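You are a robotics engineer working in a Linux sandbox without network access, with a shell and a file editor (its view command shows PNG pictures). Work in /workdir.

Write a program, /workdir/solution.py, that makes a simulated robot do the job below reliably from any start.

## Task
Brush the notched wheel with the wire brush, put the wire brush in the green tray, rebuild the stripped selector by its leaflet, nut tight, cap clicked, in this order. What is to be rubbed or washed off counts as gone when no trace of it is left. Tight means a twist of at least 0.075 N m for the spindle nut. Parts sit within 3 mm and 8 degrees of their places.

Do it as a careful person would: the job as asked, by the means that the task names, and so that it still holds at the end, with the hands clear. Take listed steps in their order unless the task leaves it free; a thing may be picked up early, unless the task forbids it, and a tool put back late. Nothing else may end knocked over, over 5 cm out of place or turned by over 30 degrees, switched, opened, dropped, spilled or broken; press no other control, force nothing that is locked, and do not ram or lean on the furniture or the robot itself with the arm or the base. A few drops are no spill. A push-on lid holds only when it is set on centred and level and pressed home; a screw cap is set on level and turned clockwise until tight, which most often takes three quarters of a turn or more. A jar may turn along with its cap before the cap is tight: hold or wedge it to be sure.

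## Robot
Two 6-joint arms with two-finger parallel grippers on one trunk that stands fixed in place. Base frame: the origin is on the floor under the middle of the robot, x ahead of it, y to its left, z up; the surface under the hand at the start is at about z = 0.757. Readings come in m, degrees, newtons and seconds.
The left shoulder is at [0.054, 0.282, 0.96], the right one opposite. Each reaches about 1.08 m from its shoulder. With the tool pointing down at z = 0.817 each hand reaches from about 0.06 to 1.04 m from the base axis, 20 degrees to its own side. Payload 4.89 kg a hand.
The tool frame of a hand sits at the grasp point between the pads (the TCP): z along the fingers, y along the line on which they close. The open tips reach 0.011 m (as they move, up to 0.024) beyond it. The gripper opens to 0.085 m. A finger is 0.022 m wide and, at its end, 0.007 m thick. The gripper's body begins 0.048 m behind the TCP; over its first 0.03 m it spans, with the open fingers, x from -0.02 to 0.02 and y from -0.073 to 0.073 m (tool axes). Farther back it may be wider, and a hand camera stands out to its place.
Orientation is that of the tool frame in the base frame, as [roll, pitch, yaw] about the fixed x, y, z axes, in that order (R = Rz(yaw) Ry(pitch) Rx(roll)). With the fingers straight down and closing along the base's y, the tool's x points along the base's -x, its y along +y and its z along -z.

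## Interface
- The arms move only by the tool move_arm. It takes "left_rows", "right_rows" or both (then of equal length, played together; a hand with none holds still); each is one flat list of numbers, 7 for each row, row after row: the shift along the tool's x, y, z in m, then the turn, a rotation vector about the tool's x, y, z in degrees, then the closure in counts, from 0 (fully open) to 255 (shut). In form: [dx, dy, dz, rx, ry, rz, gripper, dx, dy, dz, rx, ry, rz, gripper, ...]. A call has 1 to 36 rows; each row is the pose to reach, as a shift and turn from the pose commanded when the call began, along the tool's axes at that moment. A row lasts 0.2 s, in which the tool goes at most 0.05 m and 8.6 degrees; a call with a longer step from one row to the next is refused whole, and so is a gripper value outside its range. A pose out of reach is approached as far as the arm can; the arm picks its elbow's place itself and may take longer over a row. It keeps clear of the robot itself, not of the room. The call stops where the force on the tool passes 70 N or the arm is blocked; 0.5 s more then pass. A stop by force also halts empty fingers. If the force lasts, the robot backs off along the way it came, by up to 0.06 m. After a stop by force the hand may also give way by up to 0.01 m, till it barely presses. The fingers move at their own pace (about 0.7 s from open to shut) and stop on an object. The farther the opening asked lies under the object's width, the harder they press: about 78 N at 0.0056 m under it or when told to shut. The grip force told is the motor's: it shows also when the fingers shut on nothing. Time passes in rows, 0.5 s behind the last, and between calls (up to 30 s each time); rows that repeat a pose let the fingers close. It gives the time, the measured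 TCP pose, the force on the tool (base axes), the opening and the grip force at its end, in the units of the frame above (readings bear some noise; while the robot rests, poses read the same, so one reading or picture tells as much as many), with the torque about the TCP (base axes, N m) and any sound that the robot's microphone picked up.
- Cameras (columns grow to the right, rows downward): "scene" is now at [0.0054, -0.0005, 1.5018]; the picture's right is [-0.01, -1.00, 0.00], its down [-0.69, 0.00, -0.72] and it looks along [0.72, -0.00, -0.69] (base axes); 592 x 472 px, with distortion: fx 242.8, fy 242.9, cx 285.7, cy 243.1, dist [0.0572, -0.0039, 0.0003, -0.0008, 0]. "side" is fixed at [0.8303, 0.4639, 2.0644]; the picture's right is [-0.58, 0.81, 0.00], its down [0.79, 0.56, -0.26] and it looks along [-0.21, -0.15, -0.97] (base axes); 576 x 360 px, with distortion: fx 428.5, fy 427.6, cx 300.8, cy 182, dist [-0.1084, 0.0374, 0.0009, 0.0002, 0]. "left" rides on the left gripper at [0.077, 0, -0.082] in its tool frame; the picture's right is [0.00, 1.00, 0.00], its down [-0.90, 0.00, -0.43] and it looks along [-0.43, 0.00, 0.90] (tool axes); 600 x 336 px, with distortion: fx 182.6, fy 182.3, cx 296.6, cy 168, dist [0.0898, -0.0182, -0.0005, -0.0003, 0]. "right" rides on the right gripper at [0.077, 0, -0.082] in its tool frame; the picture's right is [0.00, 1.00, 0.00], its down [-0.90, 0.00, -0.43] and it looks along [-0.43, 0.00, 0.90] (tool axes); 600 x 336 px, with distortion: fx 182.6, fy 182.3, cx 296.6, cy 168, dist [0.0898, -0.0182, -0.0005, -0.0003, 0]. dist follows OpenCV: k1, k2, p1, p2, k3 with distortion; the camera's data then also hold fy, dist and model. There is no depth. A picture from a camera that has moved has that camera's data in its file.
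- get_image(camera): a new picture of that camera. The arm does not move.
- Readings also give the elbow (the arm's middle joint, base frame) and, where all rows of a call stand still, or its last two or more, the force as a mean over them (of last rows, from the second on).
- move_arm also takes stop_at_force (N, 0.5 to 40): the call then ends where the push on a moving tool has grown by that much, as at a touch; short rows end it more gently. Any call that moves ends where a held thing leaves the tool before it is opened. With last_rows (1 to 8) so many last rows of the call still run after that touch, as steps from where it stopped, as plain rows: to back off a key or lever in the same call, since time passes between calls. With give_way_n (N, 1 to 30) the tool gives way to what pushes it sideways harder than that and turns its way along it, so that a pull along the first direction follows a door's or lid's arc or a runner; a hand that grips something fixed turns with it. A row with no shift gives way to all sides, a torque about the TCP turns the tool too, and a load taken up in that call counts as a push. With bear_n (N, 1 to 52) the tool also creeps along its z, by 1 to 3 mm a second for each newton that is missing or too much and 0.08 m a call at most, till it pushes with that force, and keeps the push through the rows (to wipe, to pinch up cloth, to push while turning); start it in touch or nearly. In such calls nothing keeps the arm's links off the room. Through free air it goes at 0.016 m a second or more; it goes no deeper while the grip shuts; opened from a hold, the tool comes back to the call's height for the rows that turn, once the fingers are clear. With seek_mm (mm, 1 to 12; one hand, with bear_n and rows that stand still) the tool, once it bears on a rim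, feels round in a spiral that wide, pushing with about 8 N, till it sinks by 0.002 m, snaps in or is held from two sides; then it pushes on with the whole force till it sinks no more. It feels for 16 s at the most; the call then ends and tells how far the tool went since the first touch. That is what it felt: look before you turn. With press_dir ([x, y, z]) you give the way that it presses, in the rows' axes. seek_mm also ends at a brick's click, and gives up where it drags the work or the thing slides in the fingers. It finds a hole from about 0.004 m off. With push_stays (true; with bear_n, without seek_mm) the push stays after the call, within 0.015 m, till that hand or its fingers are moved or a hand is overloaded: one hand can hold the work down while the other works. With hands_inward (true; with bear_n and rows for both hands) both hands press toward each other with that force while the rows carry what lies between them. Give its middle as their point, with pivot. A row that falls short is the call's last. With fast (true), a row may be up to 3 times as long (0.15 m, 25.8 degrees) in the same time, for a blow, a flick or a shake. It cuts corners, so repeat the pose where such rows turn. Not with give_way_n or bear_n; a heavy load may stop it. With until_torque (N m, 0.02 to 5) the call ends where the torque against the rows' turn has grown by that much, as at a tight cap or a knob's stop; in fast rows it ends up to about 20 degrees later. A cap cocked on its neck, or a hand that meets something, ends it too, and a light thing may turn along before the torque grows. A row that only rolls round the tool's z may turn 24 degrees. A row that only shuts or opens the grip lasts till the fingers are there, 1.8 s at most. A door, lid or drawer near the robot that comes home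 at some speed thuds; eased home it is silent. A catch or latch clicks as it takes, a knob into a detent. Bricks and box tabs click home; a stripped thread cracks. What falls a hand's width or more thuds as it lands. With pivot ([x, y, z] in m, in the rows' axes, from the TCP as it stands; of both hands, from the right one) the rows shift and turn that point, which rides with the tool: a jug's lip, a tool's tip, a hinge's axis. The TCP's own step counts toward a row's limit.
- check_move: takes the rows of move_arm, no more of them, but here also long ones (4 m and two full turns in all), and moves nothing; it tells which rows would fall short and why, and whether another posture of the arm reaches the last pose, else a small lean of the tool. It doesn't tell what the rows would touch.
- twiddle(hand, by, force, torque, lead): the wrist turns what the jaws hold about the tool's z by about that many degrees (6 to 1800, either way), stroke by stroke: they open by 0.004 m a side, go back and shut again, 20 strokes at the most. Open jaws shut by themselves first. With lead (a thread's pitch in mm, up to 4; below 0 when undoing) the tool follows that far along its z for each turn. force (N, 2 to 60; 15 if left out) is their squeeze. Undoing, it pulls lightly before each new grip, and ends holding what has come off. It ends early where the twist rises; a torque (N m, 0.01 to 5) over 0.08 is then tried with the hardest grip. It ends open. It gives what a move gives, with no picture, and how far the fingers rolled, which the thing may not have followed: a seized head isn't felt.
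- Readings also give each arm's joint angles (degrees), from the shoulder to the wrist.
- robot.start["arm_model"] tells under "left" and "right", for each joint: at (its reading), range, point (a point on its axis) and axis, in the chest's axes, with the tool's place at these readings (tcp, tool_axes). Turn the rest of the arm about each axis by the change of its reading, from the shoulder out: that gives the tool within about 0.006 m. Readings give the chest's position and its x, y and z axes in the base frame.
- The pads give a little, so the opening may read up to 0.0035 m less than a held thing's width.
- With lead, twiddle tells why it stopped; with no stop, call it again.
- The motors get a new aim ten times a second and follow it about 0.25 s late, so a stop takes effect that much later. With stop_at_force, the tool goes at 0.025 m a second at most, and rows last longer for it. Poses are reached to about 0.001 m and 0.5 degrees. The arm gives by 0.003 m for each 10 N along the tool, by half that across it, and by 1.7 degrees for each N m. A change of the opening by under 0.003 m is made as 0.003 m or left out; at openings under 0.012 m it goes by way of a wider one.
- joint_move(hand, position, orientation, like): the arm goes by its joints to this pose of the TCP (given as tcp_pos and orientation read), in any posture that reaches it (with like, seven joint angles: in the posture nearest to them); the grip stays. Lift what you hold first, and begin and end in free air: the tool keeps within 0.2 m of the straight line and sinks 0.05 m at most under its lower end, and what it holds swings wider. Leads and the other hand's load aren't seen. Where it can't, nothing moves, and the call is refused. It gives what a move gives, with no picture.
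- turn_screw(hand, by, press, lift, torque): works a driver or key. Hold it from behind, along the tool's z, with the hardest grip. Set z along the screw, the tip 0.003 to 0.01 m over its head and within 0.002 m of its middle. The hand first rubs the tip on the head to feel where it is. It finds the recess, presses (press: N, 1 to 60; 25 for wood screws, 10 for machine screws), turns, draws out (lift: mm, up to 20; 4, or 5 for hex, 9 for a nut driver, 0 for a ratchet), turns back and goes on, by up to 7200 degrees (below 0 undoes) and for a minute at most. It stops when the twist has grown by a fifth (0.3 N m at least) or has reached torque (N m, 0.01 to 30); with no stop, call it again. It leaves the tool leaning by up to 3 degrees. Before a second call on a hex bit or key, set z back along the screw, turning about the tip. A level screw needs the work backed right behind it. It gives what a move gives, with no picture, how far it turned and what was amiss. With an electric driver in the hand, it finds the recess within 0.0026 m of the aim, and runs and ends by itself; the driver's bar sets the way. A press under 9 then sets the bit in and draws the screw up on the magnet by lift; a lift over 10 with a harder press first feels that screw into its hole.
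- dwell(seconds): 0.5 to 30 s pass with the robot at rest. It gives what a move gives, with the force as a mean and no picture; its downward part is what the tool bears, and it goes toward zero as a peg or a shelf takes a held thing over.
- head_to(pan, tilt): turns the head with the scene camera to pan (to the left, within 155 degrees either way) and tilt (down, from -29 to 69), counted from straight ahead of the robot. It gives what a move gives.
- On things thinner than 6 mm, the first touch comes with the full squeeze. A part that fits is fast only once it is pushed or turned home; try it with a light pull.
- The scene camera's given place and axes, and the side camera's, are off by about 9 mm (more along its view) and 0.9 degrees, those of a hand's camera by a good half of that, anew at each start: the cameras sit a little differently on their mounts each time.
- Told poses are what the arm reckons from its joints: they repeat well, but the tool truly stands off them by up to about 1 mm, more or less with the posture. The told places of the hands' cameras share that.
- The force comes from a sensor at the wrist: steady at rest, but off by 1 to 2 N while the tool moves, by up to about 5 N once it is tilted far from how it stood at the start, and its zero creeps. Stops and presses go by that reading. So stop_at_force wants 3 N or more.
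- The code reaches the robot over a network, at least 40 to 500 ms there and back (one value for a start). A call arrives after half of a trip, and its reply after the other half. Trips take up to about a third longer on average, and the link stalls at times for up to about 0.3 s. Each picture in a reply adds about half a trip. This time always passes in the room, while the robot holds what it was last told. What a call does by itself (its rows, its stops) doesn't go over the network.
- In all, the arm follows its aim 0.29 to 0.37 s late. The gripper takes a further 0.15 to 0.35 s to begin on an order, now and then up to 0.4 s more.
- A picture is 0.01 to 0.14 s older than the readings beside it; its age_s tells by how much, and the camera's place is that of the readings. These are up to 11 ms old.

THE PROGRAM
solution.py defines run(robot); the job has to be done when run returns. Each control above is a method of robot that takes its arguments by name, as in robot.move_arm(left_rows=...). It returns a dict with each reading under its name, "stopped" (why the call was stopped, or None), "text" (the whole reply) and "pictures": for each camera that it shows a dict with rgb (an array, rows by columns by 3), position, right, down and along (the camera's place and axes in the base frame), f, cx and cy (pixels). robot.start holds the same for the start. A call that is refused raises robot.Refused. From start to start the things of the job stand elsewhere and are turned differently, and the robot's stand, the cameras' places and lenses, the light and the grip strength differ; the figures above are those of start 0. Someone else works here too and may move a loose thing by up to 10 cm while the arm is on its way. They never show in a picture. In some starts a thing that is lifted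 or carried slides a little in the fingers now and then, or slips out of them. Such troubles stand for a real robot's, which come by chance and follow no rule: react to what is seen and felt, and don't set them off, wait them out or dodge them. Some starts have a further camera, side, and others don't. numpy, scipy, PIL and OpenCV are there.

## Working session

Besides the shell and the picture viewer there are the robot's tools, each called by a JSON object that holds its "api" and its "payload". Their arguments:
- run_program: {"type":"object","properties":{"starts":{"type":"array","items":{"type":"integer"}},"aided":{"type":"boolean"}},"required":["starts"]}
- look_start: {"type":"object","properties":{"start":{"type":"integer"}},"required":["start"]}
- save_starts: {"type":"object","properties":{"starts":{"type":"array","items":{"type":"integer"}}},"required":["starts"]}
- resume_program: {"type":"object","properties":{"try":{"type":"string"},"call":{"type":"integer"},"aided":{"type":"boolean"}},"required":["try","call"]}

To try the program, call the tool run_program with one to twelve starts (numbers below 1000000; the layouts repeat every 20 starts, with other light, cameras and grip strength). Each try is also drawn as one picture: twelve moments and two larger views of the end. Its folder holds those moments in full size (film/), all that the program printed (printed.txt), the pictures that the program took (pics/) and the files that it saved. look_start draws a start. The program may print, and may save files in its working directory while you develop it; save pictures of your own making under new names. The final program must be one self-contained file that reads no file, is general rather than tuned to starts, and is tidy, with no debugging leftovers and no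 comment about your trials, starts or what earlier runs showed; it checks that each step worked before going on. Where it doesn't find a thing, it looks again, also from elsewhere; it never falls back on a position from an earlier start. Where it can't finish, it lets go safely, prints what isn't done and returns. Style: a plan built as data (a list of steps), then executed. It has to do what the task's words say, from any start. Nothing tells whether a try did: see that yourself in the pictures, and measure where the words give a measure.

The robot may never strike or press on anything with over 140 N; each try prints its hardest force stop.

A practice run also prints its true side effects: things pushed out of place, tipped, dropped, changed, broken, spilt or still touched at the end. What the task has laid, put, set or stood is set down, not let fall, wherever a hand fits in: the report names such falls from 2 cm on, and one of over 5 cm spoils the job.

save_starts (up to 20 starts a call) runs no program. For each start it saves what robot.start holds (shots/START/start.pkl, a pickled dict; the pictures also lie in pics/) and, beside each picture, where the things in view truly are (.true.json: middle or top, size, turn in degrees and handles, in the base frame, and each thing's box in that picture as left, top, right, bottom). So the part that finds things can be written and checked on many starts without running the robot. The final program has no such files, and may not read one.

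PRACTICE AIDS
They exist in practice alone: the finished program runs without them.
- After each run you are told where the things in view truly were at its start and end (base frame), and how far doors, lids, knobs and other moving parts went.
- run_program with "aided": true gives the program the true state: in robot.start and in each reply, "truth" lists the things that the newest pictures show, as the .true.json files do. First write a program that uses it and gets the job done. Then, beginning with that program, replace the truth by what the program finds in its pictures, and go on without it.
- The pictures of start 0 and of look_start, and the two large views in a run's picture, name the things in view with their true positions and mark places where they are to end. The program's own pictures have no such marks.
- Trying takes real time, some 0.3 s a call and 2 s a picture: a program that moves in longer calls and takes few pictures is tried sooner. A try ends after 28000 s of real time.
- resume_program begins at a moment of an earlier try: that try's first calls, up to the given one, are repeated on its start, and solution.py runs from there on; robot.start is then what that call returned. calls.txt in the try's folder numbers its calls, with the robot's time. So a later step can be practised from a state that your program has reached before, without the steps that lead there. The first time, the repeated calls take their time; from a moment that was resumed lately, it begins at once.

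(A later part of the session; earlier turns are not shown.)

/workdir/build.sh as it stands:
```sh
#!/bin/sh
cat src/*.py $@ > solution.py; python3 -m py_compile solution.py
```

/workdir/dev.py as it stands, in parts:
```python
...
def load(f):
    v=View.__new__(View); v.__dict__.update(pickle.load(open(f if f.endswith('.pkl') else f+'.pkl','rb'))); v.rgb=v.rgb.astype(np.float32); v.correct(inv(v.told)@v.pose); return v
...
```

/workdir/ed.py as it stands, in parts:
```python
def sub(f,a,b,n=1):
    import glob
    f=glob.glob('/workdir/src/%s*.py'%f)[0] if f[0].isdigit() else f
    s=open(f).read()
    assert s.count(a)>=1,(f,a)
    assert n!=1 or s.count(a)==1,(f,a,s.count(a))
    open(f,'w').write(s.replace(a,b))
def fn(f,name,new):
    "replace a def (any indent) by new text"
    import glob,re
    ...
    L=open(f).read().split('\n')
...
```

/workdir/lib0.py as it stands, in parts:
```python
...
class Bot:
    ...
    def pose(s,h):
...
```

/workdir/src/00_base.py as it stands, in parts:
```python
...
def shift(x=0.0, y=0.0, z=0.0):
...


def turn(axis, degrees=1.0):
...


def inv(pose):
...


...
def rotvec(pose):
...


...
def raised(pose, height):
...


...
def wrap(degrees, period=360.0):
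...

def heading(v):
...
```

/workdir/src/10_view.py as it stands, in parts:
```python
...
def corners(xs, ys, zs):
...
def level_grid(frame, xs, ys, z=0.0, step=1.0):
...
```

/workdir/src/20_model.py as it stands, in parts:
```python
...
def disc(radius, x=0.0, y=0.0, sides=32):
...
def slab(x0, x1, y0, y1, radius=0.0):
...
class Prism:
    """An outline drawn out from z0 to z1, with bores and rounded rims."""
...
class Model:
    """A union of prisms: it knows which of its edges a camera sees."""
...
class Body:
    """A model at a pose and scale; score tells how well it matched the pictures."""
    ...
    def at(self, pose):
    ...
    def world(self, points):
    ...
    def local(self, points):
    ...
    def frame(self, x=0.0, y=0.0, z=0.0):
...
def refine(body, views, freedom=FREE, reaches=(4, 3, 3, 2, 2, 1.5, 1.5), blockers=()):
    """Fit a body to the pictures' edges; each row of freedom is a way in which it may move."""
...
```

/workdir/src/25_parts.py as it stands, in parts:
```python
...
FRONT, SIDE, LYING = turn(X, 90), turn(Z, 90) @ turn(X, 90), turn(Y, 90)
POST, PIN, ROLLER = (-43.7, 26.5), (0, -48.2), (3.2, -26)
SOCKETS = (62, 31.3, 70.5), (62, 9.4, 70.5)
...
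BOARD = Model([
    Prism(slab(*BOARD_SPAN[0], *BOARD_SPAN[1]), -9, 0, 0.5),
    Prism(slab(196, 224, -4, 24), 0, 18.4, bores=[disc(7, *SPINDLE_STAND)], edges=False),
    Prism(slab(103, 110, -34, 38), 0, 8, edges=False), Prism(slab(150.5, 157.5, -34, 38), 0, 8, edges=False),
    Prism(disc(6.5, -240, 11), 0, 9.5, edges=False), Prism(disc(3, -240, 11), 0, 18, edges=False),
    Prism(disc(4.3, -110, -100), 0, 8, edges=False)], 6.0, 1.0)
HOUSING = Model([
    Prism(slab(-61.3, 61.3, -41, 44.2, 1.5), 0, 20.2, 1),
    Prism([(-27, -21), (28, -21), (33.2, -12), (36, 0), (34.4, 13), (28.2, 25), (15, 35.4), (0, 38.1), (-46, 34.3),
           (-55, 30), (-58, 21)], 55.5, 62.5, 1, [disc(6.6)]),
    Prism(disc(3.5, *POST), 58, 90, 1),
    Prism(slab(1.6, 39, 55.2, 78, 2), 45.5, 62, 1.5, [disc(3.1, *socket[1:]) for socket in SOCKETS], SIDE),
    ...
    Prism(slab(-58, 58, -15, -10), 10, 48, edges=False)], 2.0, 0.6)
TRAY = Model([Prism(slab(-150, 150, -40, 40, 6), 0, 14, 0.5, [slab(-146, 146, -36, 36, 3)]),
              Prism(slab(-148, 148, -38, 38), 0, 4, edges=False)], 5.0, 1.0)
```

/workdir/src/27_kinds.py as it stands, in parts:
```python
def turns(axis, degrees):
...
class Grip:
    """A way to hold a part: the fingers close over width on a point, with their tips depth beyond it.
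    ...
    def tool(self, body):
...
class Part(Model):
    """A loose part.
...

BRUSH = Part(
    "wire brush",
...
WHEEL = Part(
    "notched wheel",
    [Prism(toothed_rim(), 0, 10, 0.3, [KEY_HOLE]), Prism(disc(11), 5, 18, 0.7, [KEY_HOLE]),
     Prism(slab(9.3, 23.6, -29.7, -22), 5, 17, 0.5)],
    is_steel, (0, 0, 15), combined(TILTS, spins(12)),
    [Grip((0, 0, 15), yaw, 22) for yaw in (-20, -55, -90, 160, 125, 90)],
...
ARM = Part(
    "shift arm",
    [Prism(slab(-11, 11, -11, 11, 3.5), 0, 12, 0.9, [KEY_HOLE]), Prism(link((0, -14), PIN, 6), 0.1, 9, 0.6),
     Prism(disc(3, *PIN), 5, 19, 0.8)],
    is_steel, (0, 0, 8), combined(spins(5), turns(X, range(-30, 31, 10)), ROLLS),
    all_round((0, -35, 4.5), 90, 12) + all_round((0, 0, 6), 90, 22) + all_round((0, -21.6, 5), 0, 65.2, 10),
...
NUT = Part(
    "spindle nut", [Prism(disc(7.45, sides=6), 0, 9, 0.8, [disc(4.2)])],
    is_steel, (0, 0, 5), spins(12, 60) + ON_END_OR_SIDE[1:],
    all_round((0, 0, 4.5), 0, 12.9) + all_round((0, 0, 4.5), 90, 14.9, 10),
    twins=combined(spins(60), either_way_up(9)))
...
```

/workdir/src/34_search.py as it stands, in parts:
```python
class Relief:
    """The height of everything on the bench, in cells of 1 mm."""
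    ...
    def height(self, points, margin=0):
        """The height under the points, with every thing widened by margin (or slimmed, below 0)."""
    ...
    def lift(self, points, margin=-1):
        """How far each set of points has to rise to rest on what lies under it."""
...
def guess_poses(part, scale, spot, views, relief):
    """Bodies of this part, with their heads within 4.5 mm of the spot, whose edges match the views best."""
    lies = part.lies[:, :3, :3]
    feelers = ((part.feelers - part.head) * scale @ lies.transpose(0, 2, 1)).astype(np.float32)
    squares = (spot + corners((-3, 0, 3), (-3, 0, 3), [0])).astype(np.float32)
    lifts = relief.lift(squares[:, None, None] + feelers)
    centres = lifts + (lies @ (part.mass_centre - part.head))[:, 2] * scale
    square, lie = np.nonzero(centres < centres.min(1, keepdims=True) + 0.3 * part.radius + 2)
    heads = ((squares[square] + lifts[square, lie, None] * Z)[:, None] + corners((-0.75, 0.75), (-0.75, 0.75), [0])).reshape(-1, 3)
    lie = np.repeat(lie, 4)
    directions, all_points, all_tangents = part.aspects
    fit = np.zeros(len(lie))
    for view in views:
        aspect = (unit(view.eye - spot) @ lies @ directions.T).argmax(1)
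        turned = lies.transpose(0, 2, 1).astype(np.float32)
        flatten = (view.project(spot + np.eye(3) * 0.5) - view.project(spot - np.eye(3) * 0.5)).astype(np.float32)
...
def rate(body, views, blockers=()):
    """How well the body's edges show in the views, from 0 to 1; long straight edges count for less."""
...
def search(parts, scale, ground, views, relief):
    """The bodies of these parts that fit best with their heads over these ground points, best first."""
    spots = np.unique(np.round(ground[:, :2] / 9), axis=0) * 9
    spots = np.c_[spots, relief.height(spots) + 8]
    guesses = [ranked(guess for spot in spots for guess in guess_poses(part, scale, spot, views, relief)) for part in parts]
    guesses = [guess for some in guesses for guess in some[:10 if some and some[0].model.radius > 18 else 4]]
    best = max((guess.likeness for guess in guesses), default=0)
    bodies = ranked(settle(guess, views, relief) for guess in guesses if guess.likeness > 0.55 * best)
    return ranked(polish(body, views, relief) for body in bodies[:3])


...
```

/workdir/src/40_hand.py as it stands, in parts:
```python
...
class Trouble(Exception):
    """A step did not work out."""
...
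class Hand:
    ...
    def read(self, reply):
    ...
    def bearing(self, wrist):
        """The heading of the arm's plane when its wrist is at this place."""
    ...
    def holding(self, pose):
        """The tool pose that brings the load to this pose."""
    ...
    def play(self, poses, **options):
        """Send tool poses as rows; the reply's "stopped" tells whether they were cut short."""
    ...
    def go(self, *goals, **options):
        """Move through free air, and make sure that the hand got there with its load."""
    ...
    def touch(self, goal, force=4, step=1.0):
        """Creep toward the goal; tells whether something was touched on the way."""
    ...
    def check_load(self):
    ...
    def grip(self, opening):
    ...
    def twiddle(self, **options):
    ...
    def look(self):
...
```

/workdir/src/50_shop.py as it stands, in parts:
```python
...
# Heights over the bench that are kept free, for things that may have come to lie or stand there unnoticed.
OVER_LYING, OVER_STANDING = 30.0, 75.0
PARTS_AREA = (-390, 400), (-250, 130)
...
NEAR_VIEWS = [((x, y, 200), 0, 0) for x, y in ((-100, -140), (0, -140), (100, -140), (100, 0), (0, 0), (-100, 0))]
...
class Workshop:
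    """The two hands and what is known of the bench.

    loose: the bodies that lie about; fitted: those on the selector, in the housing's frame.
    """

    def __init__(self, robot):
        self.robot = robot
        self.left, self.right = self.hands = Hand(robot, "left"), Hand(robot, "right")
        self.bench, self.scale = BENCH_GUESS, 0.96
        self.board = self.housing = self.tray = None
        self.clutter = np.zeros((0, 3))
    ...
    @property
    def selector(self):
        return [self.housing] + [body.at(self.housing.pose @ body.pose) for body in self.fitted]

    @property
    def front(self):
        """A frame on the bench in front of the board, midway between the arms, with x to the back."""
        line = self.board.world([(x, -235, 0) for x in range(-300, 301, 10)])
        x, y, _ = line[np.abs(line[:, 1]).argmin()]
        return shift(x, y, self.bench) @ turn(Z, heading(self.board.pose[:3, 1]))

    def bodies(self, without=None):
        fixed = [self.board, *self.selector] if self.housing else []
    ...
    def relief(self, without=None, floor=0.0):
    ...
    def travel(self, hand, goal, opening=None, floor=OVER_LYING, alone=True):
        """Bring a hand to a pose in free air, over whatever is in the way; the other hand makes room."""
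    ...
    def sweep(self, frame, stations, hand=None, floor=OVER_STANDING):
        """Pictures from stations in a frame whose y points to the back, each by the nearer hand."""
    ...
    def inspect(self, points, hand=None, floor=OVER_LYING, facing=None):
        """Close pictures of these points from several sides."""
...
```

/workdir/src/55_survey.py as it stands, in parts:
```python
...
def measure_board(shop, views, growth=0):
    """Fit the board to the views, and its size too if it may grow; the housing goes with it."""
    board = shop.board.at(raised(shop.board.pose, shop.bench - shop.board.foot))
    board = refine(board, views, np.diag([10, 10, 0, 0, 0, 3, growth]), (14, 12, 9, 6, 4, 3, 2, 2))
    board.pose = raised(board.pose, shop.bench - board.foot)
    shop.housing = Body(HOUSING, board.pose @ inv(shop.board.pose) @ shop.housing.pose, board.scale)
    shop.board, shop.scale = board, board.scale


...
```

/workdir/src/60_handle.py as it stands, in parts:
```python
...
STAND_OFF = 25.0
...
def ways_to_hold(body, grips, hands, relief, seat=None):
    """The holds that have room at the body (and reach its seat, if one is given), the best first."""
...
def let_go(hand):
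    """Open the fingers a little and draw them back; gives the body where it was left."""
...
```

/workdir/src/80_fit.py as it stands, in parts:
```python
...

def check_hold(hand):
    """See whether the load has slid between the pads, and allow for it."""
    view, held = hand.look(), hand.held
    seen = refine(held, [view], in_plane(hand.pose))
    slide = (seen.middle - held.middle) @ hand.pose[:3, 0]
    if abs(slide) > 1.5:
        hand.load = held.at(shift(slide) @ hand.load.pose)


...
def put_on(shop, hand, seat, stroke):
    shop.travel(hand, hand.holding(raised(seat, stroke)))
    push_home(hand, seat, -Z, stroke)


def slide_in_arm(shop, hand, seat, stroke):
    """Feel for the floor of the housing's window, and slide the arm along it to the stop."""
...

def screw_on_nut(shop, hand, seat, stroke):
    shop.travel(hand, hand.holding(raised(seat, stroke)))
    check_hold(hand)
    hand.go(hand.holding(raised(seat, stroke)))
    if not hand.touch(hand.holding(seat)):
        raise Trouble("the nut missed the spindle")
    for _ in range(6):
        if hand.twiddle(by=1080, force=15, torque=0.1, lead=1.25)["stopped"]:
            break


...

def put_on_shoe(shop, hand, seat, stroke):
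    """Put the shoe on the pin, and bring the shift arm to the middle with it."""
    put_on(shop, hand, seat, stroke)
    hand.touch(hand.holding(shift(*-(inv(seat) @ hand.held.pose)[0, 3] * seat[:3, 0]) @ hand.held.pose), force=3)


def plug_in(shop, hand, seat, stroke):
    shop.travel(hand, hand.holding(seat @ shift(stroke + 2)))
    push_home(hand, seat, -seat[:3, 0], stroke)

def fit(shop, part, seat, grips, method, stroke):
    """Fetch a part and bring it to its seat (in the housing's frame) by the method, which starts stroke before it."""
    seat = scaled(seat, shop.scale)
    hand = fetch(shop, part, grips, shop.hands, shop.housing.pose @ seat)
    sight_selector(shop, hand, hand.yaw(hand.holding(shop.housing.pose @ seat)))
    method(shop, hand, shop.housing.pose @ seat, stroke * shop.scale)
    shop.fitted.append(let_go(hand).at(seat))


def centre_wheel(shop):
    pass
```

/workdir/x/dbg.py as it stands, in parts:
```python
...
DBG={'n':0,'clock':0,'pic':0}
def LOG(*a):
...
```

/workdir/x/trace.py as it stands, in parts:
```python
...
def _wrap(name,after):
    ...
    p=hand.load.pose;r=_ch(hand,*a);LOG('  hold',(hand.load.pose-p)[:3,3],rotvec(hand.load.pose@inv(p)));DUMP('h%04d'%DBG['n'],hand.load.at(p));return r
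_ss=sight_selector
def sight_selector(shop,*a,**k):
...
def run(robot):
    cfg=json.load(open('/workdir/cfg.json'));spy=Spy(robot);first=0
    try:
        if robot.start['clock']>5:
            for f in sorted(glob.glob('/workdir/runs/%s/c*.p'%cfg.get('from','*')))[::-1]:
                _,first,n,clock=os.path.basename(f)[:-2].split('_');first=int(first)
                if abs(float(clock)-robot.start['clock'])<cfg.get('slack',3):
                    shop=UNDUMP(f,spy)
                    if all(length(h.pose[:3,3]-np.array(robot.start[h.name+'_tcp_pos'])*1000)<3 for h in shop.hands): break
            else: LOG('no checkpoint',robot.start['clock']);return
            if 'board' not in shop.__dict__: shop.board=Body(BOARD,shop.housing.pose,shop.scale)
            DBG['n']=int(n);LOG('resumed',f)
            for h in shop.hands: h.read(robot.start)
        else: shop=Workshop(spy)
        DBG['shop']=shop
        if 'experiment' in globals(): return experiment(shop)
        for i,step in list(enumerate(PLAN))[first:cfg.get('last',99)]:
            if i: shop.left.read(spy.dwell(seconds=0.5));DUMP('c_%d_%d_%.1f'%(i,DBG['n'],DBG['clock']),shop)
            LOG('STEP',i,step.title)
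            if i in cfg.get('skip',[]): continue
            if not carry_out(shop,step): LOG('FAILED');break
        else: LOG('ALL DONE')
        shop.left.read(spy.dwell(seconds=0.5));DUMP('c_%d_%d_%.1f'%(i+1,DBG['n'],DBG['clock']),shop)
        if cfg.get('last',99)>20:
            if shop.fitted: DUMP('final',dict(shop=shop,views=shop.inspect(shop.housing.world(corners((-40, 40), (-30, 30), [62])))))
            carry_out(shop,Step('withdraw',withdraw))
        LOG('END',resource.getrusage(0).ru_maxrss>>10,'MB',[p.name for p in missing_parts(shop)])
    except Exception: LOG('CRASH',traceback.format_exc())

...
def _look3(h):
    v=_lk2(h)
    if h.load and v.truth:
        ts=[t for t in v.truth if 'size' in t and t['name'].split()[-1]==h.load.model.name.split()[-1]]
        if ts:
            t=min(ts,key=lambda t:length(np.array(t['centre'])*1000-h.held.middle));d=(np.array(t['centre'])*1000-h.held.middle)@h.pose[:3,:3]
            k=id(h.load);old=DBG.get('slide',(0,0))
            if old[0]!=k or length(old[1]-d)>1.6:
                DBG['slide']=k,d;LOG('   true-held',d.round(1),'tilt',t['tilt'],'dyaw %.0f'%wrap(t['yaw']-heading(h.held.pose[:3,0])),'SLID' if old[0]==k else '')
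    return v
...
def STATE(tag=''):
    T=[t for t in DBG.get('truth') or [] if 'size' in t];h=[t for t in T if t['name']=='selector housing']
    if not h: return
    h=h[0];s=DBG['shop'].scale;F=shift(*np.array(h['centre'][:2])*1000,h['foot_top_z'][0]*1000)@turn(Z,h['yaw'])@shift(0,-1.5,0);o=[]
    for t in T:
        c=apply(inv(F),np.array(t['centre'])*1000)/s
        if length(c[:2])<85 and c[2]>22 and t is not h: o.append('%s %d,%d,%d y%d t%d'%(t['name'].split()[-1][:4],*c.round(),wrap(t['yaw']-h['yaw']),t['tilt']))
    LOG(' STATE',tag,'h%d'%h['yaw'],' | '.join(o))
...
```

```bash
cd /workdir && sed -i "s/if 'size' in t\]/if 'size' in t and 'centre' in t]/; s/if 'size' in t and t\['name'\]/if 'size' in t and 'centre' in t and t['name']/" x/trace.py && cat > x/e11.py <<'E'
def experiment(shop):
    h=shop.left;H=shop.housing
    def st(tag):
        h.look();STATE(tag)
    def nutyaw():
        return [t for t in DBG['truth'] if t['name']=='spindle nut'][0]['yaw']
    def grab_nut():
        h.look();y=nutyaw();b=h.bearing(H.middle);y=b+wrap(y-b,60)
        nut=Body(NUT,shift(*H.world((0,0,83.5)))@turn(Z,y),shop.scale);tool=Grip((0,0,5.5),0,12.9).tool(nut)
        h.go(raised(tool,25),opening=20);h.touch(tool,6,4);h.grip(0)
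    def curve(limit,n=30,d=1.0):
        t0=h.torque[2];a=h.aim;y0=heading(h.pose[:3,0]);o=[];nxt=0.05
        for i in range(1,n):
            h.play([a@turn(Z,d*i)]*3);o.append('%.1f:%.3f'%(wrap(heading(h.pose[:3,0])-y0),h.torque[2]-t0))
            if abs(h.torque[2]-t0)>nxt: nxt+=0.05;st(o[-1])
            if abs(h.torque[2]-t0)>limit: break
        LOG('curve t0',t0,' '.join(o))
    def rel():
        h.grip(h.gap+7);h.go(raised(h.aim,25),step=6)
    LOG(h.reply['text'][:300])
    st('start');grab_nut();st('gripped');curve(0.11);rel();st('released')
    h.look();y=[t for t in DBG['truth'] if t['name']=='notched wheel'][0]['yaw']
    w=Body(WHEEL,shift(*H.world((0,0,65.5)))@turn(Z,y),shop.scale);tool=Grip((0,0,15),-18,22).tool(w)
    h.go(raised(tool,25),opening=28);h.touch(tool,6,4);h.grip(22*shop.scale-1.5);curve(0.2,11,-1.0);rel();st('turned back')
    grab_nut();st('gripped');curve(0.32,45);rel();st('released')
E
./build.sh x/dbg.py x/trace.py x/e11.py
```

```text
(no output)
```

{"api": "resume_program", "payload": {"try": "021_start5", "call": 585, "aided": true}}

```text
start 5: the program ran to its end; ended at 1463 s after 95 calls; force stops 0; side effects: none; picture: runs/022_start5/film.png
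truly, at the start (base frame, m): wire brush middle [0.866, -0.458, 0.778], turned 141.0 degrees; notched wheel middle [0.732, -0.193, 0.789], turned 78.0 degrees; green tray top [0.608, -0.547, 0.768], turned -99.0 degrees; shift arm middle [0.64, -0.132, 0.782], turned 73.0 degrees; selector spindle middle [0.723, -0.267, 0.803], turned -102.0 degrees; lever spring middle [0.848, 0.213, 0.771], turned 177.0 degrees; detent lever middle [0.751, 0.234, 0.77], turned 112.0 degrees; brass shoe middle [0.808, 0.092, 0.778], turned -76.0 degrees; cable adjuster middle [0.624, -0.242, 0.778], turned -12.0 degrees; cable adjuster middle [0.612, -0.3, 0.778], turned -12.0 degrees; spindle nut middle [0.758, 0.084, 0.777], turned 136.0 degrees; black pivot cap middle [0.784, 0.134, 0.778], turned -44.0 degrees; green tray middle [0.608, -0.547, 0.771], turned -99.0 degrees; selector parts board middle [0.712, -0.075, 0.778], turned -102.0 degrees; selector housing middle [0.756, -0.075, 0.815], turned -102.0 degrees; piston middle [0.475, -0.751, 0.795], turned -72.0 degrees
truly, at the end (base frame, m): wire brush middle [0.61, -0.548, 0.782], turned 82.0 degrees; notched wheel middle [0.755, -0.075, 0.842], turned -115.0 degrees; green tray top [0.608, -0.547, 0.768], turned -99.0 degrees; shift arm middle [0.736, -0.069, 0.805], turned -107.0 degrees; selector spindle middle [0.755, -0.075, 0.826], turned -111.0 degrees; lever spring middle [0.848, 0.213, 0.771], turned 177.0 degrees; detent lever middle [0.751, 0.234, 0.77], turned 112.0 degrees; brass shoe middle [0.809, 0.092, 0.778], turned -76.0 degrees; cable adjuster middle [0.624, -0.241, 0.778], turned -12.0 degrees; cable adjuster middle [0.612, -0.3, 0.778], turned -12.0 degrees; spindle nut middle [0.755,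 -0.075, 0.854], turned -98.0 degrees; black pivot cap middle [0.784, 0.134, 0.778], turned -44.0 degrees; selector housing middle [0.756, -0.075, 0.815], turned -104.0 degrees; selector parts board middle [0.712, -0.075, 0.778], turned -102.0 degrees; domed hub cap middle [1.01, -0.232, 0.804], turned -102.0 degrees; selector wheel middle [1.02, 0.084, 0.809], turned to 0.0 degrees (shut -36.0, open 36.0)
truly, parts that move: selector wheel turns from -36 (shut) to 36 (open) degrees: 0 at the start, 0 to 0 on the way, 0 at the end; roller lever turns from 0 (shut) to 18 (open) degrees: 0 at the start, 0 to 0 on the way, 0 at the end
```

```bash
cd /workdir; W=700 ./lg 022_start5
```

```text
[585|0|c0] resumed /workdir/runs/021_start5/c_8_585_1323.6.p
[585|0|c0] clock: 1323.0
left_tcp_pos: [0.7555, -0.0746, 0.9012]
left_orientation: [179.8, -0.9, 130.7]
left_wrist_force: [-0.1, 0.5, -0.7]
left_mean force: [0.09, 0.44, -0.53]
left_torque: [-0.06, -0.02, 0.01]
left_finger_gap: 0.026
left_finger_force: 0.1
left_joint angles: [26.5, 57.1, 0.0, 39.6, 96.0, 90.5,
[586|0|c0] STATE start h-102 whee 0,1,75 y-10 t0 | arm -1,-21,35 y-3 t0 | spin 0,1,57 y-8 t0 | nut 0,1,87 y6 t0
[591|1329|c0] STATE gripped h-102 whee 0,1,75 y-10 t0 | arm -1,-21,35 y-3 t0 | spin 0,1,57 y-8 t0 | nut 0,1,87 y5 t0
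[598|1339|c0] STATE -6.3:0.070 h-102 whee 0,1,75 y-16 t0 | arm -1,-21,35 y-3 t0 | spin 0,1,57 y-14 t0 | nut 0,1,87 y-1 t0
[603|1345|c0] STATE -10.2:0.110 h-102 whee 0,1,75 y-19 t0 | arm -1,-21,35 y-4 t0 | spin 0,1,57 y-17 t0 | nut 0,2,87 y-4 t0
[604|1347|c0] curve t0 0.04 -1.0:0.020 -2.0:0.030 -3.1:0.020 -4.5:0.030 -5.4:0.040 -6.3:0.070 -7.1:0.070 -8.3:0.090 -9.1:0.100 -10.2:0.110 -11.5:0.140
[607|1351|c0] STATE released h-102 whee 0,1,75 y-12 t0 | arm -1,-21,35 y-3 t0 | spin 0,1,57 y-8 t0 | nut 0,1,87 y5 t0
[621|1375|c1] curve t0 0.04 1.0:-0.010 2.0:0.000 3.0:0.000 4.0:-0.010 5.0:0.000 6.0:0.000 7.0:0.000 8.0:-0.010 9.0:0.000 10.0:0.000
[624|1379|c1] STATE turned back h-102 whee 1,1,75 y-2 t1 | arm -1,-21,35 y-3 t0 | spin 0,1,57 y-7 t1 | nut 1,1,87 y6 t1
[629|1387|c1] STATE gripped h-102 whee 0,1,75 y-2 t0 | arm -1,-21,35 y-3 t0 | spin 0,1,57 y-7 t0 | nut 0,1,87 y7 t0
[638|1400|c1] STATE -7.7:0.070 h-102 whee 0,1,75 y-9 t0 | arm -1,-21,35 y-3 t0 | spin 0,1,57 y-14 t0 | nut 0,1,87 y-1 t0
[643|1407|c1] STATE -11.7:0.130 h-102 whee 1,1,75 y-13 t0 | arm -1,-21,35 y-4 t0 | spin 0,1,57 y-18 t0 | nut 1,1,87 y-5 t0
[647|1412|c1] STATE -15.1:0.160 h-103 whee 1,1,75 y-14 t1 | arm 0,-21,35 y-3 t0 | spin 0,1,57 y-18 t1 | nut 1,1,87 y-5 t1
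[653|1420|c1] STATE -19.8:0.220 h-103 whee 1,1,75 y-17 t0 | arm -1,-21,35 y-4 t0 | spin 0,1,57 y-20 t0 | nut 0,1,87 y-7 t0
[677|1458|c1] curve t0 0.05 -0.9:0.000 -1.6:-0.010 -3.0:-0.010 -3.6:0.000 -5.1:0.020 -5.9:0.030 -6.8:0.030 -7.7:0.070 -8.9:0.080 -9.7:0.090 -11.0:0.100 -11.7:0.130 -12.9:0.140 -13.6:0.150 -15.1:0.160 -15.8:0.170 -17.0:0.180 -17.8:0.200 -19.0:0.200 -19.8:0.220 -21.0:0.240 -21.8:0.220 -22.8:0.220 -23.9:0.250 -24.8:0.230 -25.9:0.230 -27.1:0.220 -27.8:0.210 -28.9:0.210 -30.0:0.210 -30.7:0.190 -32.0:0.180 -33.0:0.180 -34.2:0.180 -34.9:0.160 -36.2:0.150 -36.9:0.150 -38.0:0.140 -38.8:0.150 -39.9:0.140 -41.0:0.120 -41.9:0.120 -43.1:0.120 -43.9:0.120
[680|1462|c1] STATE released h-104 whee 0,1,75 y-11 t0 | arm -1,-21,35 y-3 t0 | spin 0,1,57 y-7 t0 | nut 0,1,87 y6 t0
```

```bash
cd /workdir
python3 - <<'E'
s=open('x/e11.py').read()
s=s[:s.index("    LOG(h.reply")]+'''    h.look();y=[t for t in DBG['truth'] if t['name']=='notched wheel'][0]['yaw']
    w=Body(WHEEL,shift(*H.world((0,0,65.5)))@turn(Z,y),shop.scale);tool=Grip((0,0,15),-18,22).tool(w)
    h.go(raised(tool,25),opening=28);h.touch(tool,6,4);h.grip(22*shop.scale-1.5);a=h.aim
    h.go(a@turn(Z,-15),spin=2);st('+5');LOG(h.torque);h.go(a@turn(Z,-10),spin=2);rel();st('turned back')
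    grab_nut();st('gripped');curve(0.2,26,-2.0);rel();st('released')
'''
open('x/e11.py','w').write(s)
E
./build.sh x/dbg.py x/trace.py x/e11.py
```

```text
(no output)
```

{"api": "resume_program", "payload": {"try": "021_start5", "call": 585, "aided": true}}

```text
start 5: the program ran to its end; ended at 1392 s after 45 calls; force stops 0; side effects: none; picture: runs/023_start5/film.png
truly, at the start (base frame, m): wire brush middle [0.866, -0.458, 0.778], turned 141.0 degrees; notched wheel middle [0.732, -0.193, 0.789], turned 78.0 degrees; green tray top [0.608, -0.547, 0.768], turned -99.0 degrees; shift arm middle [0.64, -0.132, 0.782], turned 73.0 degrees; selector spindle middle [0.723, -0.267, 0.803], turned -102.0 degrees; lever spring middle [0.848, 0.213, 0.771], turned 177.0 degrees; detent lever middle [0.751, 0.234, 0.77], turned 112.0 degrees; brass shoe middle [0.808, 0.092, 0.778], turned -76.0 degrees; cable adjuster middle [0.624, -0.242, 0.778], turned -12.0 degrees; cable adjuster middle [0.612, -0.3, 0.778], turned -12.0 degrees; spindle nut middle [0.758, 0.084, 0.777], turned 136.0 degrees; black pivot cap middle [0.784, 0.134, 0.778], turned -44.0 degrees; green tray middle [0.608, -0.547, 0.771], turned -99.0 degrees; selector parts board middle [0.712, -0.075, 0.778], turned -102.0 degrees; selector housing middle [0.756, -0.075, 0.815], turned -102.0 degrees; piston middle [0.475, -0.751, 0.795], turned -72.0 degrees
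truly, at the end (base frame, m): wire brush middle [0.61, -0.548, 0.782], turned 82.0 degrees; notched wheel middle [0.755, -0.076, 0.842], turned -93.0 degrees; green tray top [0.608, -0.547, 0.768], turned -99.0 degrees; shift arm middle [0.735, -0.072, 0.805], turned -99.0 degrees; selector spindle middle [0.755, -0.075, 0.826], turned -93.0 degrees; lever spring middle [0.848, 0.213, 0.771], turned 177.0 degrees; detent lever middle [0.751, 0.234, 0.77], turned 112.0 degrees; brass shoe middle [0.809, 0.092, 0.778], turned -75.0 degrees; cable adjuster middle [0.625, -0.241, 0.778], turned -12.0 degrees; cable adjuster middle [0.612, -0.3, 0.778], turned -12.0 degrees; spindle nut middle [0.755, -0.075, 0.854], turned -39.0 degrees; black pivot cap middle [0.784, 0.134, 0.778], turned -44.0 degrees; selector housing middle [0.756, -0.075, 0.815], turned -102.0 degrees; selector parts board middle [0.712, -0.075, 0.778], turned -102.0 degrees; domed hub cap middle [1.01, -0.232, 0.804], turned -102.0 degrees; selector wheel middle [1.02, 0.084, 0.809], turned to 0.0 degrees (shut -36.0, open 36.0)
truly, parts that move: selector wheel turns from -36 (shut) to 36 (open) degrees: 0 at the start, 0 to 0 on the way, 0 at the end
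```

```bash
cd /workdir; W=700 ./lg 023_start5
```

```text
[585|0|c0] resumed /workdir/runs/021_start5/c_8_585_1323.6.p
[591|1333|c0] STATE +5 h-102 whee 0,1,75 y5 t0 | arm -1,-21,35 y-3 t0 | spin 0,1,57 y1 t0 | nut 0,1,87 y14 t0
[591|1333|c0] [0.04 -0.02 0.03]
[595|1339|c0] STATE turned back h-102 whee 1,1,75 y1 t1 | arm -1,-21,35 y-3 t0 | spin 0,1,57 y0 t1 | nut 1,1,87 y14 t1
[600|1347|c0] STATE gripped h-102 whee 0,1,75 y0 t0 | arm -1,-21,35 y-3 t0 | spin 0,1,57 y0 t0 | nut 0,1,87 y13 t0
[608|1359|c0] STATE 14.1:-0.060 h-102 whee 0,1,75 y15 t0 | arm 2,-21,35 y3 t0 | spin 0,1,57 y14 t0 | nut 0,1,87 y28 t0
[611|1362|c0] STATE 17.7:-0.140 h-102 whee 1,1,75 y17 t0 | arm 2,-21,35 y3 t0 | spin 0,1,57 y17 t0 | nut 0,1,87 y31 t0
[627|1387|c0] curve t0 0.03 2.0:0.010 4.1:0.010 5.8:0.020 8.0:0.010 10.1:-0.020 12.1:-0.040 14.1:-0.060 15.7:-0.100 17.7:-0.140 19.9:-0.130 22.0:-0.130 24.1:-0.130 25.9:-0.120 28.1:-0.100 30.3:-0.090 32.2:-0.080 34.1:-0.060 36.2:-0.050 38.1:-0.030 40.3:-0.020 41.8:-0.020 43.9:-0.020 46.1:-0.020 48.2:-0.010 50.0:-0.020
[630|1391|c0] STATE released h-102 whee 1,1,75 y9 t0 | arm 2,-21,35 y3 t0 | spin 0,1,57 y9 t0 | nut 0,1,87 y63 t0
```

```bash
cd /workdir
cat > t.py <<'E'
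from ed import *
s=open('src/25_parts.py').read()
i,j=s.index('HOUSING = Model(['),s.index('TRAY = Model')
open('src/25_parts.py','w').write(s[:i]+s[j:])
sub('27','BRUSH = Part(','''HOUSING = Part(
    "housing",
    [Prism(slab(-61.3, 61.3, -41, 44.2, 1.5), 0, 20.2, 1),
     Prism([(-27, -21), (28, -21), (33.2, -12), (36, 0), (34.4, 13), (28.2, 25), (15, 35.4), (0, 38.1), (-46, 34.3),
            (-55, 30), (-58, 21)], 55.5, 62.5, 1, [disc(6.6)]),
     Prism(disc(3.5, *POST), 58, 90, 1),
     Prism(slab(1.6, 39, 55.2, 78, 2), 45.5, 62, 1.5, [disc(3.1, *socket[1:]) for socket in SOCKETS], SIDE),
     Prism([(59.3, 38), (57.5, 46), (55, 48), (31, 62), (-31, 62), (-55, 48), (-57.5, 46), (-59.3, 38), (-55, 32.4),
            (-31, 22), (31, 22), (55, 32.4)], 16, 22.7, 1, [slab(-35.5, 35.5, 24, 53.3, 3)], FRONT),
     Prism(slab(-14.2, 14.2, -31, -21), 10, 23.8, 0.3),
     Prism(np.r_[disc(35)[:17], [(-35, -15), (35, -15)]], 22, 56, edges=False),
     Prism(slab(-58, 58, -15, -10), 10, 48, edges=False)],
    is_steel, (0, 0, 50), turns(Z, range(-150, -29, 2)), [], spacing=2.0, cell=0.6)
BRUSH = Part(''')
sub('50','''fitted: those on the selector, in the housing's frame.''','''fitted: those on the housing.''')
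fn('50','selector','''
    def selector(self):
        return [self.housing, *self.fitted]

    def mounted(self, part):
        return next(body for body in self.fitted if body.model is part)

    def move_selector(self, pose):
        change = pose @ inv(self.housing.pose)
        self.housing, *self.fitted = (Body(body.model, change @ body.pose, self.scale) for body in self.selector)
''')
sub('50','OVER_LYING, OVER_STANDING = 30.0, 75.0','OVER_LYING, OVER_STANDING, OVER_SELECTOR = 30.0, 75.0, 100.0')
sub('55','''    shop.housing = Body(HOUSING, board.pose @ inv(shop.board.pose) @ shop.housing.pose, board.scale)
    shop.board, shop.scale = board, board.scale
''','''    housing = board.pose @ inv(shop.board.pose) @ shop.housing.pose
    shop.board, shop.scale = board, board.scale
    shop.move_selector(housing)
''')
fn('80','sight_selector','''
def sight_selector(shop, hand, facing=None, focus=SELECTOR_TOP, floor=OVER_SELECTOR):
    """Measure the housing's place anew, and how far the wheel and the shift arm are turned on it."""
    for _ in range(3):
        views = shop.inspect(shop.housing.world(focus), hand, floor, facing)
        housing = refine(shop.housing, views, np.diag([5, 5, 0, 0, 0, 3, 0]), (6, 4, 3, 2, 2, 1.5), shop.fitted)
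        if rate(housing, views, shop.fitted) > 0.2:
            break
        views = shop.sweep(shop.housing.frame(0, 0, 60), NEAR_VIEWS[::2], hand, OVER_SELECTOR)
        area = level_grid(shop.housing.pose, (-115, 115), (-115, 115), 0, 6).reshape(-1, 3)
        for body in search([HOUSING], shop.scale, area, views, Relief(shop.bench, [shop.board]))[:1]:
            shop.move_selector(shift(*body.pose[:3, 3]) @ turn(Z, heading(body.pose[:3, 0])))
    else:
        raise Trouble("the housing is not to be found")
    shop.move_selector(housing.pose)
    for body in shop.fitted:
        if body.model in (ARM, WHEEL):
            others = [other for other in shop.selector if other is not body]
            pivoting = np.r_[np.radians(np.cross(Z, body.middle - body.pose[:3, 3])), Z, 0][None] * 5
            guesses = [body.at(body.pose @ turn(Z, a - twist(shop, body))) for a in (-12, -6, 0, 6, 12)]
            guesses = [refine(guess, views, pivoting, (3, 2, 1.5), others) for guess in guesses]
            body.pose = max(guesses, key=lambda guess: rate(guess, views, others)).pose
    return views


def twist(shop, body):
    """How far a body is turned against the housing."""
    return heading((inv(shop.housing.pose) @ body.pose)[:3, 0])


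def check_seat(shop, hand):
    """See that the part fitted last sits in its place; else count it among the loose ones again."""
    views = sight_selector(shop, hand, focus=shop.housing.local(shop.fitted[-1].feelers), floor=OVER_LYING)
    *others, body = shop.selector
    seen = refine(body, views, np.diag([2, 2, 3, 4, 4, 4, 0]), (3, 2, 2, 1.5), others)
    seen.score = rate(seen, views, others)
    return seen, body
''')
sub('80','''def check_hold(hand):''','''SELECTOR_TOP = corners((-40, 40), (-30, 30), [62])
THREAD_LEAD, TIGHT, BACKLASH = 1.25, 0.1, 4.5


def check_hold(hand):''')
fn('80','screw_on_nut','''
def set_on(shop, hand, seat, stroke):
    """Lower the load toward its seat until it touches."""
    shop.travel(hand, hand.holding(raised(seat, stroke)))
    check_hold(hand)
    hand.go(hand.holding(raised(seat, stroke)))
    if not hand.touch(hand.holding(raised(seat, -2))):
        hand.go(hand.holding(raised(seat, stroke)), step=4)
        raise Trouble(f"the {hand.load.model.name} missed its place")


def screw_on_nut(shop, hand, seat, stroke):
    """Run the nut down, then tighten it while bearing on it, so that the housing does not turn along."""
    set_on(shop, hand, seat, stroke)
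    for _ in range(5):
        if hand.twiddle(by=720, force=15, torque=0.05, lead=THREAD_LEAD)["stopped"]:
            break
    for _ in range(3):
        hand.grip(0)
        hand.check_load()
        slack = hand.torque[2]
        hand.play([hand.aim @ turn(Z, a) for a in np.linspace(0, 40, 36)], bear_n=12, until_torque=TIGHT + 0.04)
        if hand.torque[2] - slack >= TIGHT:
            return hand.go(hand.aim @ turn(Z, -6), spin=2)
    raise Trouble("the nut does not get tight")
''')
sub('80','''    shop.travel(hand, hand.holding(raised(seat, stroke)))
    check_hold(hand)
    hand.go(hand.holding(raised(seat, stroke)))
    hand.touch(hand.holding(seat))
''','''    set_on(shop, hand, seat, stroke)
''')
fn('80','put_on_shoe','''
def put_on_shoe(shop, hand, seat, stroke):
    """Put the shoe on the pin, and bring the shift arm to the middle with it."""
    arm = shop.mounted(ARM)
    on_pin = arm.frame(*PIN, 9)
    put_on(shop, hand, on_pin, stroke)
    hand.touch(shift(*(seat - on_pin)[:2, 3]) @ hand.aim)
    arm.pose = arm.pose @ turn(Z, -twist(shop, arm))
''')
sub('80','''    shop.fitted.append(let_go(hand).at(seat))
''','''    shop.fitted.append(let_go(hand).at(shop.housing.pose @ seat))
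    check_seat(shop, hand)
''')
fn('80','centre_wheel','''
def centre_wheel(shop):
    """Turn the wheel by its hub until it and the spindle, which has some play in it, stand straight."""
    for _ in range(3):
        wheel = shop.mounted(WHEEL)
        if abs(twist(shop, wheel)) < 2.5:
            return
        holds = ways_to_hold(wheel, WHEEL.carries, shop.hands, shop.relief(without=wheel))
        if not holds:
            break
        hand, tool = holds[0].hand, holds[0].grip.tool(wheel)
        shop.travel(hand, raised(tool, STAND_OFF), holds[0].opening)
        if not hand.touch(tool, force=6, step=4):
            hand.grip(holds[0].grip.width * shop.scale - 1.5)
            for beyond in (BACKLASH, 0):
                hand.go(tool @ turn(Z, twist(shop, wheel) + np.sign(twist(shop, wheel)) * beyond), spin=2)
            hand.grip(holds[0].opening)
        hand.go(raised(tool, STAND_OFF), step=6)
        sight_selector(shop, hand)
    raise Trouble("the wheel does not stand straight")
''')
sub('34','''    lifts = relief.lift(squares[:, None, None] + feelers)
''','''    lifts = relief.lift(squares[:, None, None] + feelers)
    spot = np.r_[spot[:2], np.median(lifts)]
''')
sub('34','''    spots = np.c_[spots, relief.height(spots) + 8]
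''','''    spots = np.c_[spots, np.zeros(len(spots))]
''')
open('x/trace.py','a').write('''
def _cs(r,shop,hand):
    seen,body=r;d=inv(body.pose)@seen.pose
    LOG(' SEAT',body.model.name.split()[-1],'L%.2f'%seen.likeness,(body.local(seen.middle)-body.model.middle).round(1),rotvec(d).round(),[round(twist(shop,b),1) for b in shop.fitted if b.model in (ARM,WHEEL)])
_wrap('check_seat',_cs)
''')
sub('x/trace.py',"if 'board' not in shop.__dict__: shop.board=Body(BOARD,shop.housing.pose,shop.scale)","shop.fitted=[b if b.pose[2,3]>500 else b.at(shop.housing.pose@b.pose) for b in shop.fitted]")
E
python3 t.py && ./build.sh x/dbg.py x/trace.py && echo '{}' > cfg.json
```

```text
(no output)
```

{"api": "resume_program", "payload": {"try": "021_start5", "call": 585, "aided": true}}

```text
start 5: the program ran to its end; ended at 3075 s after 1056 calls; force stops 0; side effects: none; picture: runs/024_start5/film.png
truly, at the start (base frame, m): wire brush middle [0.866, -0.458, 0.778], turned 141.0 degrees; notched wheel middle [0.732, -0.193, 0.789], turned 78.0 degrees; green tray top [0.608, -0.547, 0.768], turned -99.0 degrees; shift arm middle [0.64, -0.132, 0.782], turned 73.0 degrees; selector spindle middle [0.723, -0.267, 0.803], turned -102.0 degrees; lever spring middle [0.848, 0.213, 0.771], turned 177.0 degrees; detent lever middle [0.751, 0.234, 0.77], turned 112.0 degrees; brass shoe middle [0.808, 0.092, 0.778], turned -76.0 degrees; cable adjuster middle [0.624, -0.242, 0.778], turned -12.0 degrees; cable adjuster middle [0.612, -0.3, 0.778], turned -12.0 degrees; spindle nut middle [0.758, 0.084, 0.777], turned 136.0 degrees; black pivot cap middle [0.784, 0.134, 0.778], turned -44.0 degrees; green tray middle [0.608, -0.547, 0.771], turned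 -99.0 degrees; selector parts board middle [0.712, -0.075, 0.778], turned -102.0 degrees; selector housing middle [0.756, -0.075, 0.815], turned -102.0 degrees; piston middle [0.475, -0.751, 0.795], turned -72.0 degrees
truly, at the end (base frame, m): wire brush middle [0.61, -0.548, 0.782], turned 82.0 degrees; notched wheel middle [0.755, -0.075, 0.842], turned -111.0 degrees; green tray top [0.608, -0.547, 0.768], turned -99.0 degrees; shift arm middle [0.736, -0.07, 0.805], turned -105.0 degrees; detent lever middle [0.604, -0.005, 0.769], turned 67.0 degrees; brass shoe middle [0.809, 0.092, 0.778], turned -76.0 degrees; cable adjuster middle [0.625, -0.242, 0.778], turned -12.0 degrees; cable adjuster middle [0.612, -0.3, 0.778], turned -12.0 degrees; spindle nut middle [0.755, -0.075, 0.854], turned -96.0 degrees; black pivot cap middle [0.784, 0.134, 0.778], turned -44.0 degrees; green tray middle [0.608, -0.547, 0.771], turned -99.0 degrees; piston middle [0.475, -0.751, 0.795], turned -72.0 degrees
truly, parts that move: selector wheel turns from -36 (shut) to 36 (open) degrees: 0 at the start, 0 to 0 on the way, 0 at the end; roller lever turns from 0 (shut) to 18 (open) degrees: 0 at the start, 0 to 0 on the way, 0 at the end; lever roller turns from 0 (shut) to 360 (open) degrees: 0 at the start, 0 to 0 on the way, 0 at the end; degreaser spray trigger turns from 0 (shut) to 20 (open) degrees: -0 at the start, -0 to -0 on the way, -0 at the end
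put on the spring: the left hand was held up
put on the detent lever: the detent lever slipped from the fingers
put on the detent lever: the detent lever is not to be found
put on the detent lever: the detent lever is not to be found
put on the detent lever: the detent lever is not to be found
put on the detent lever: the detent lever is not to be found
```

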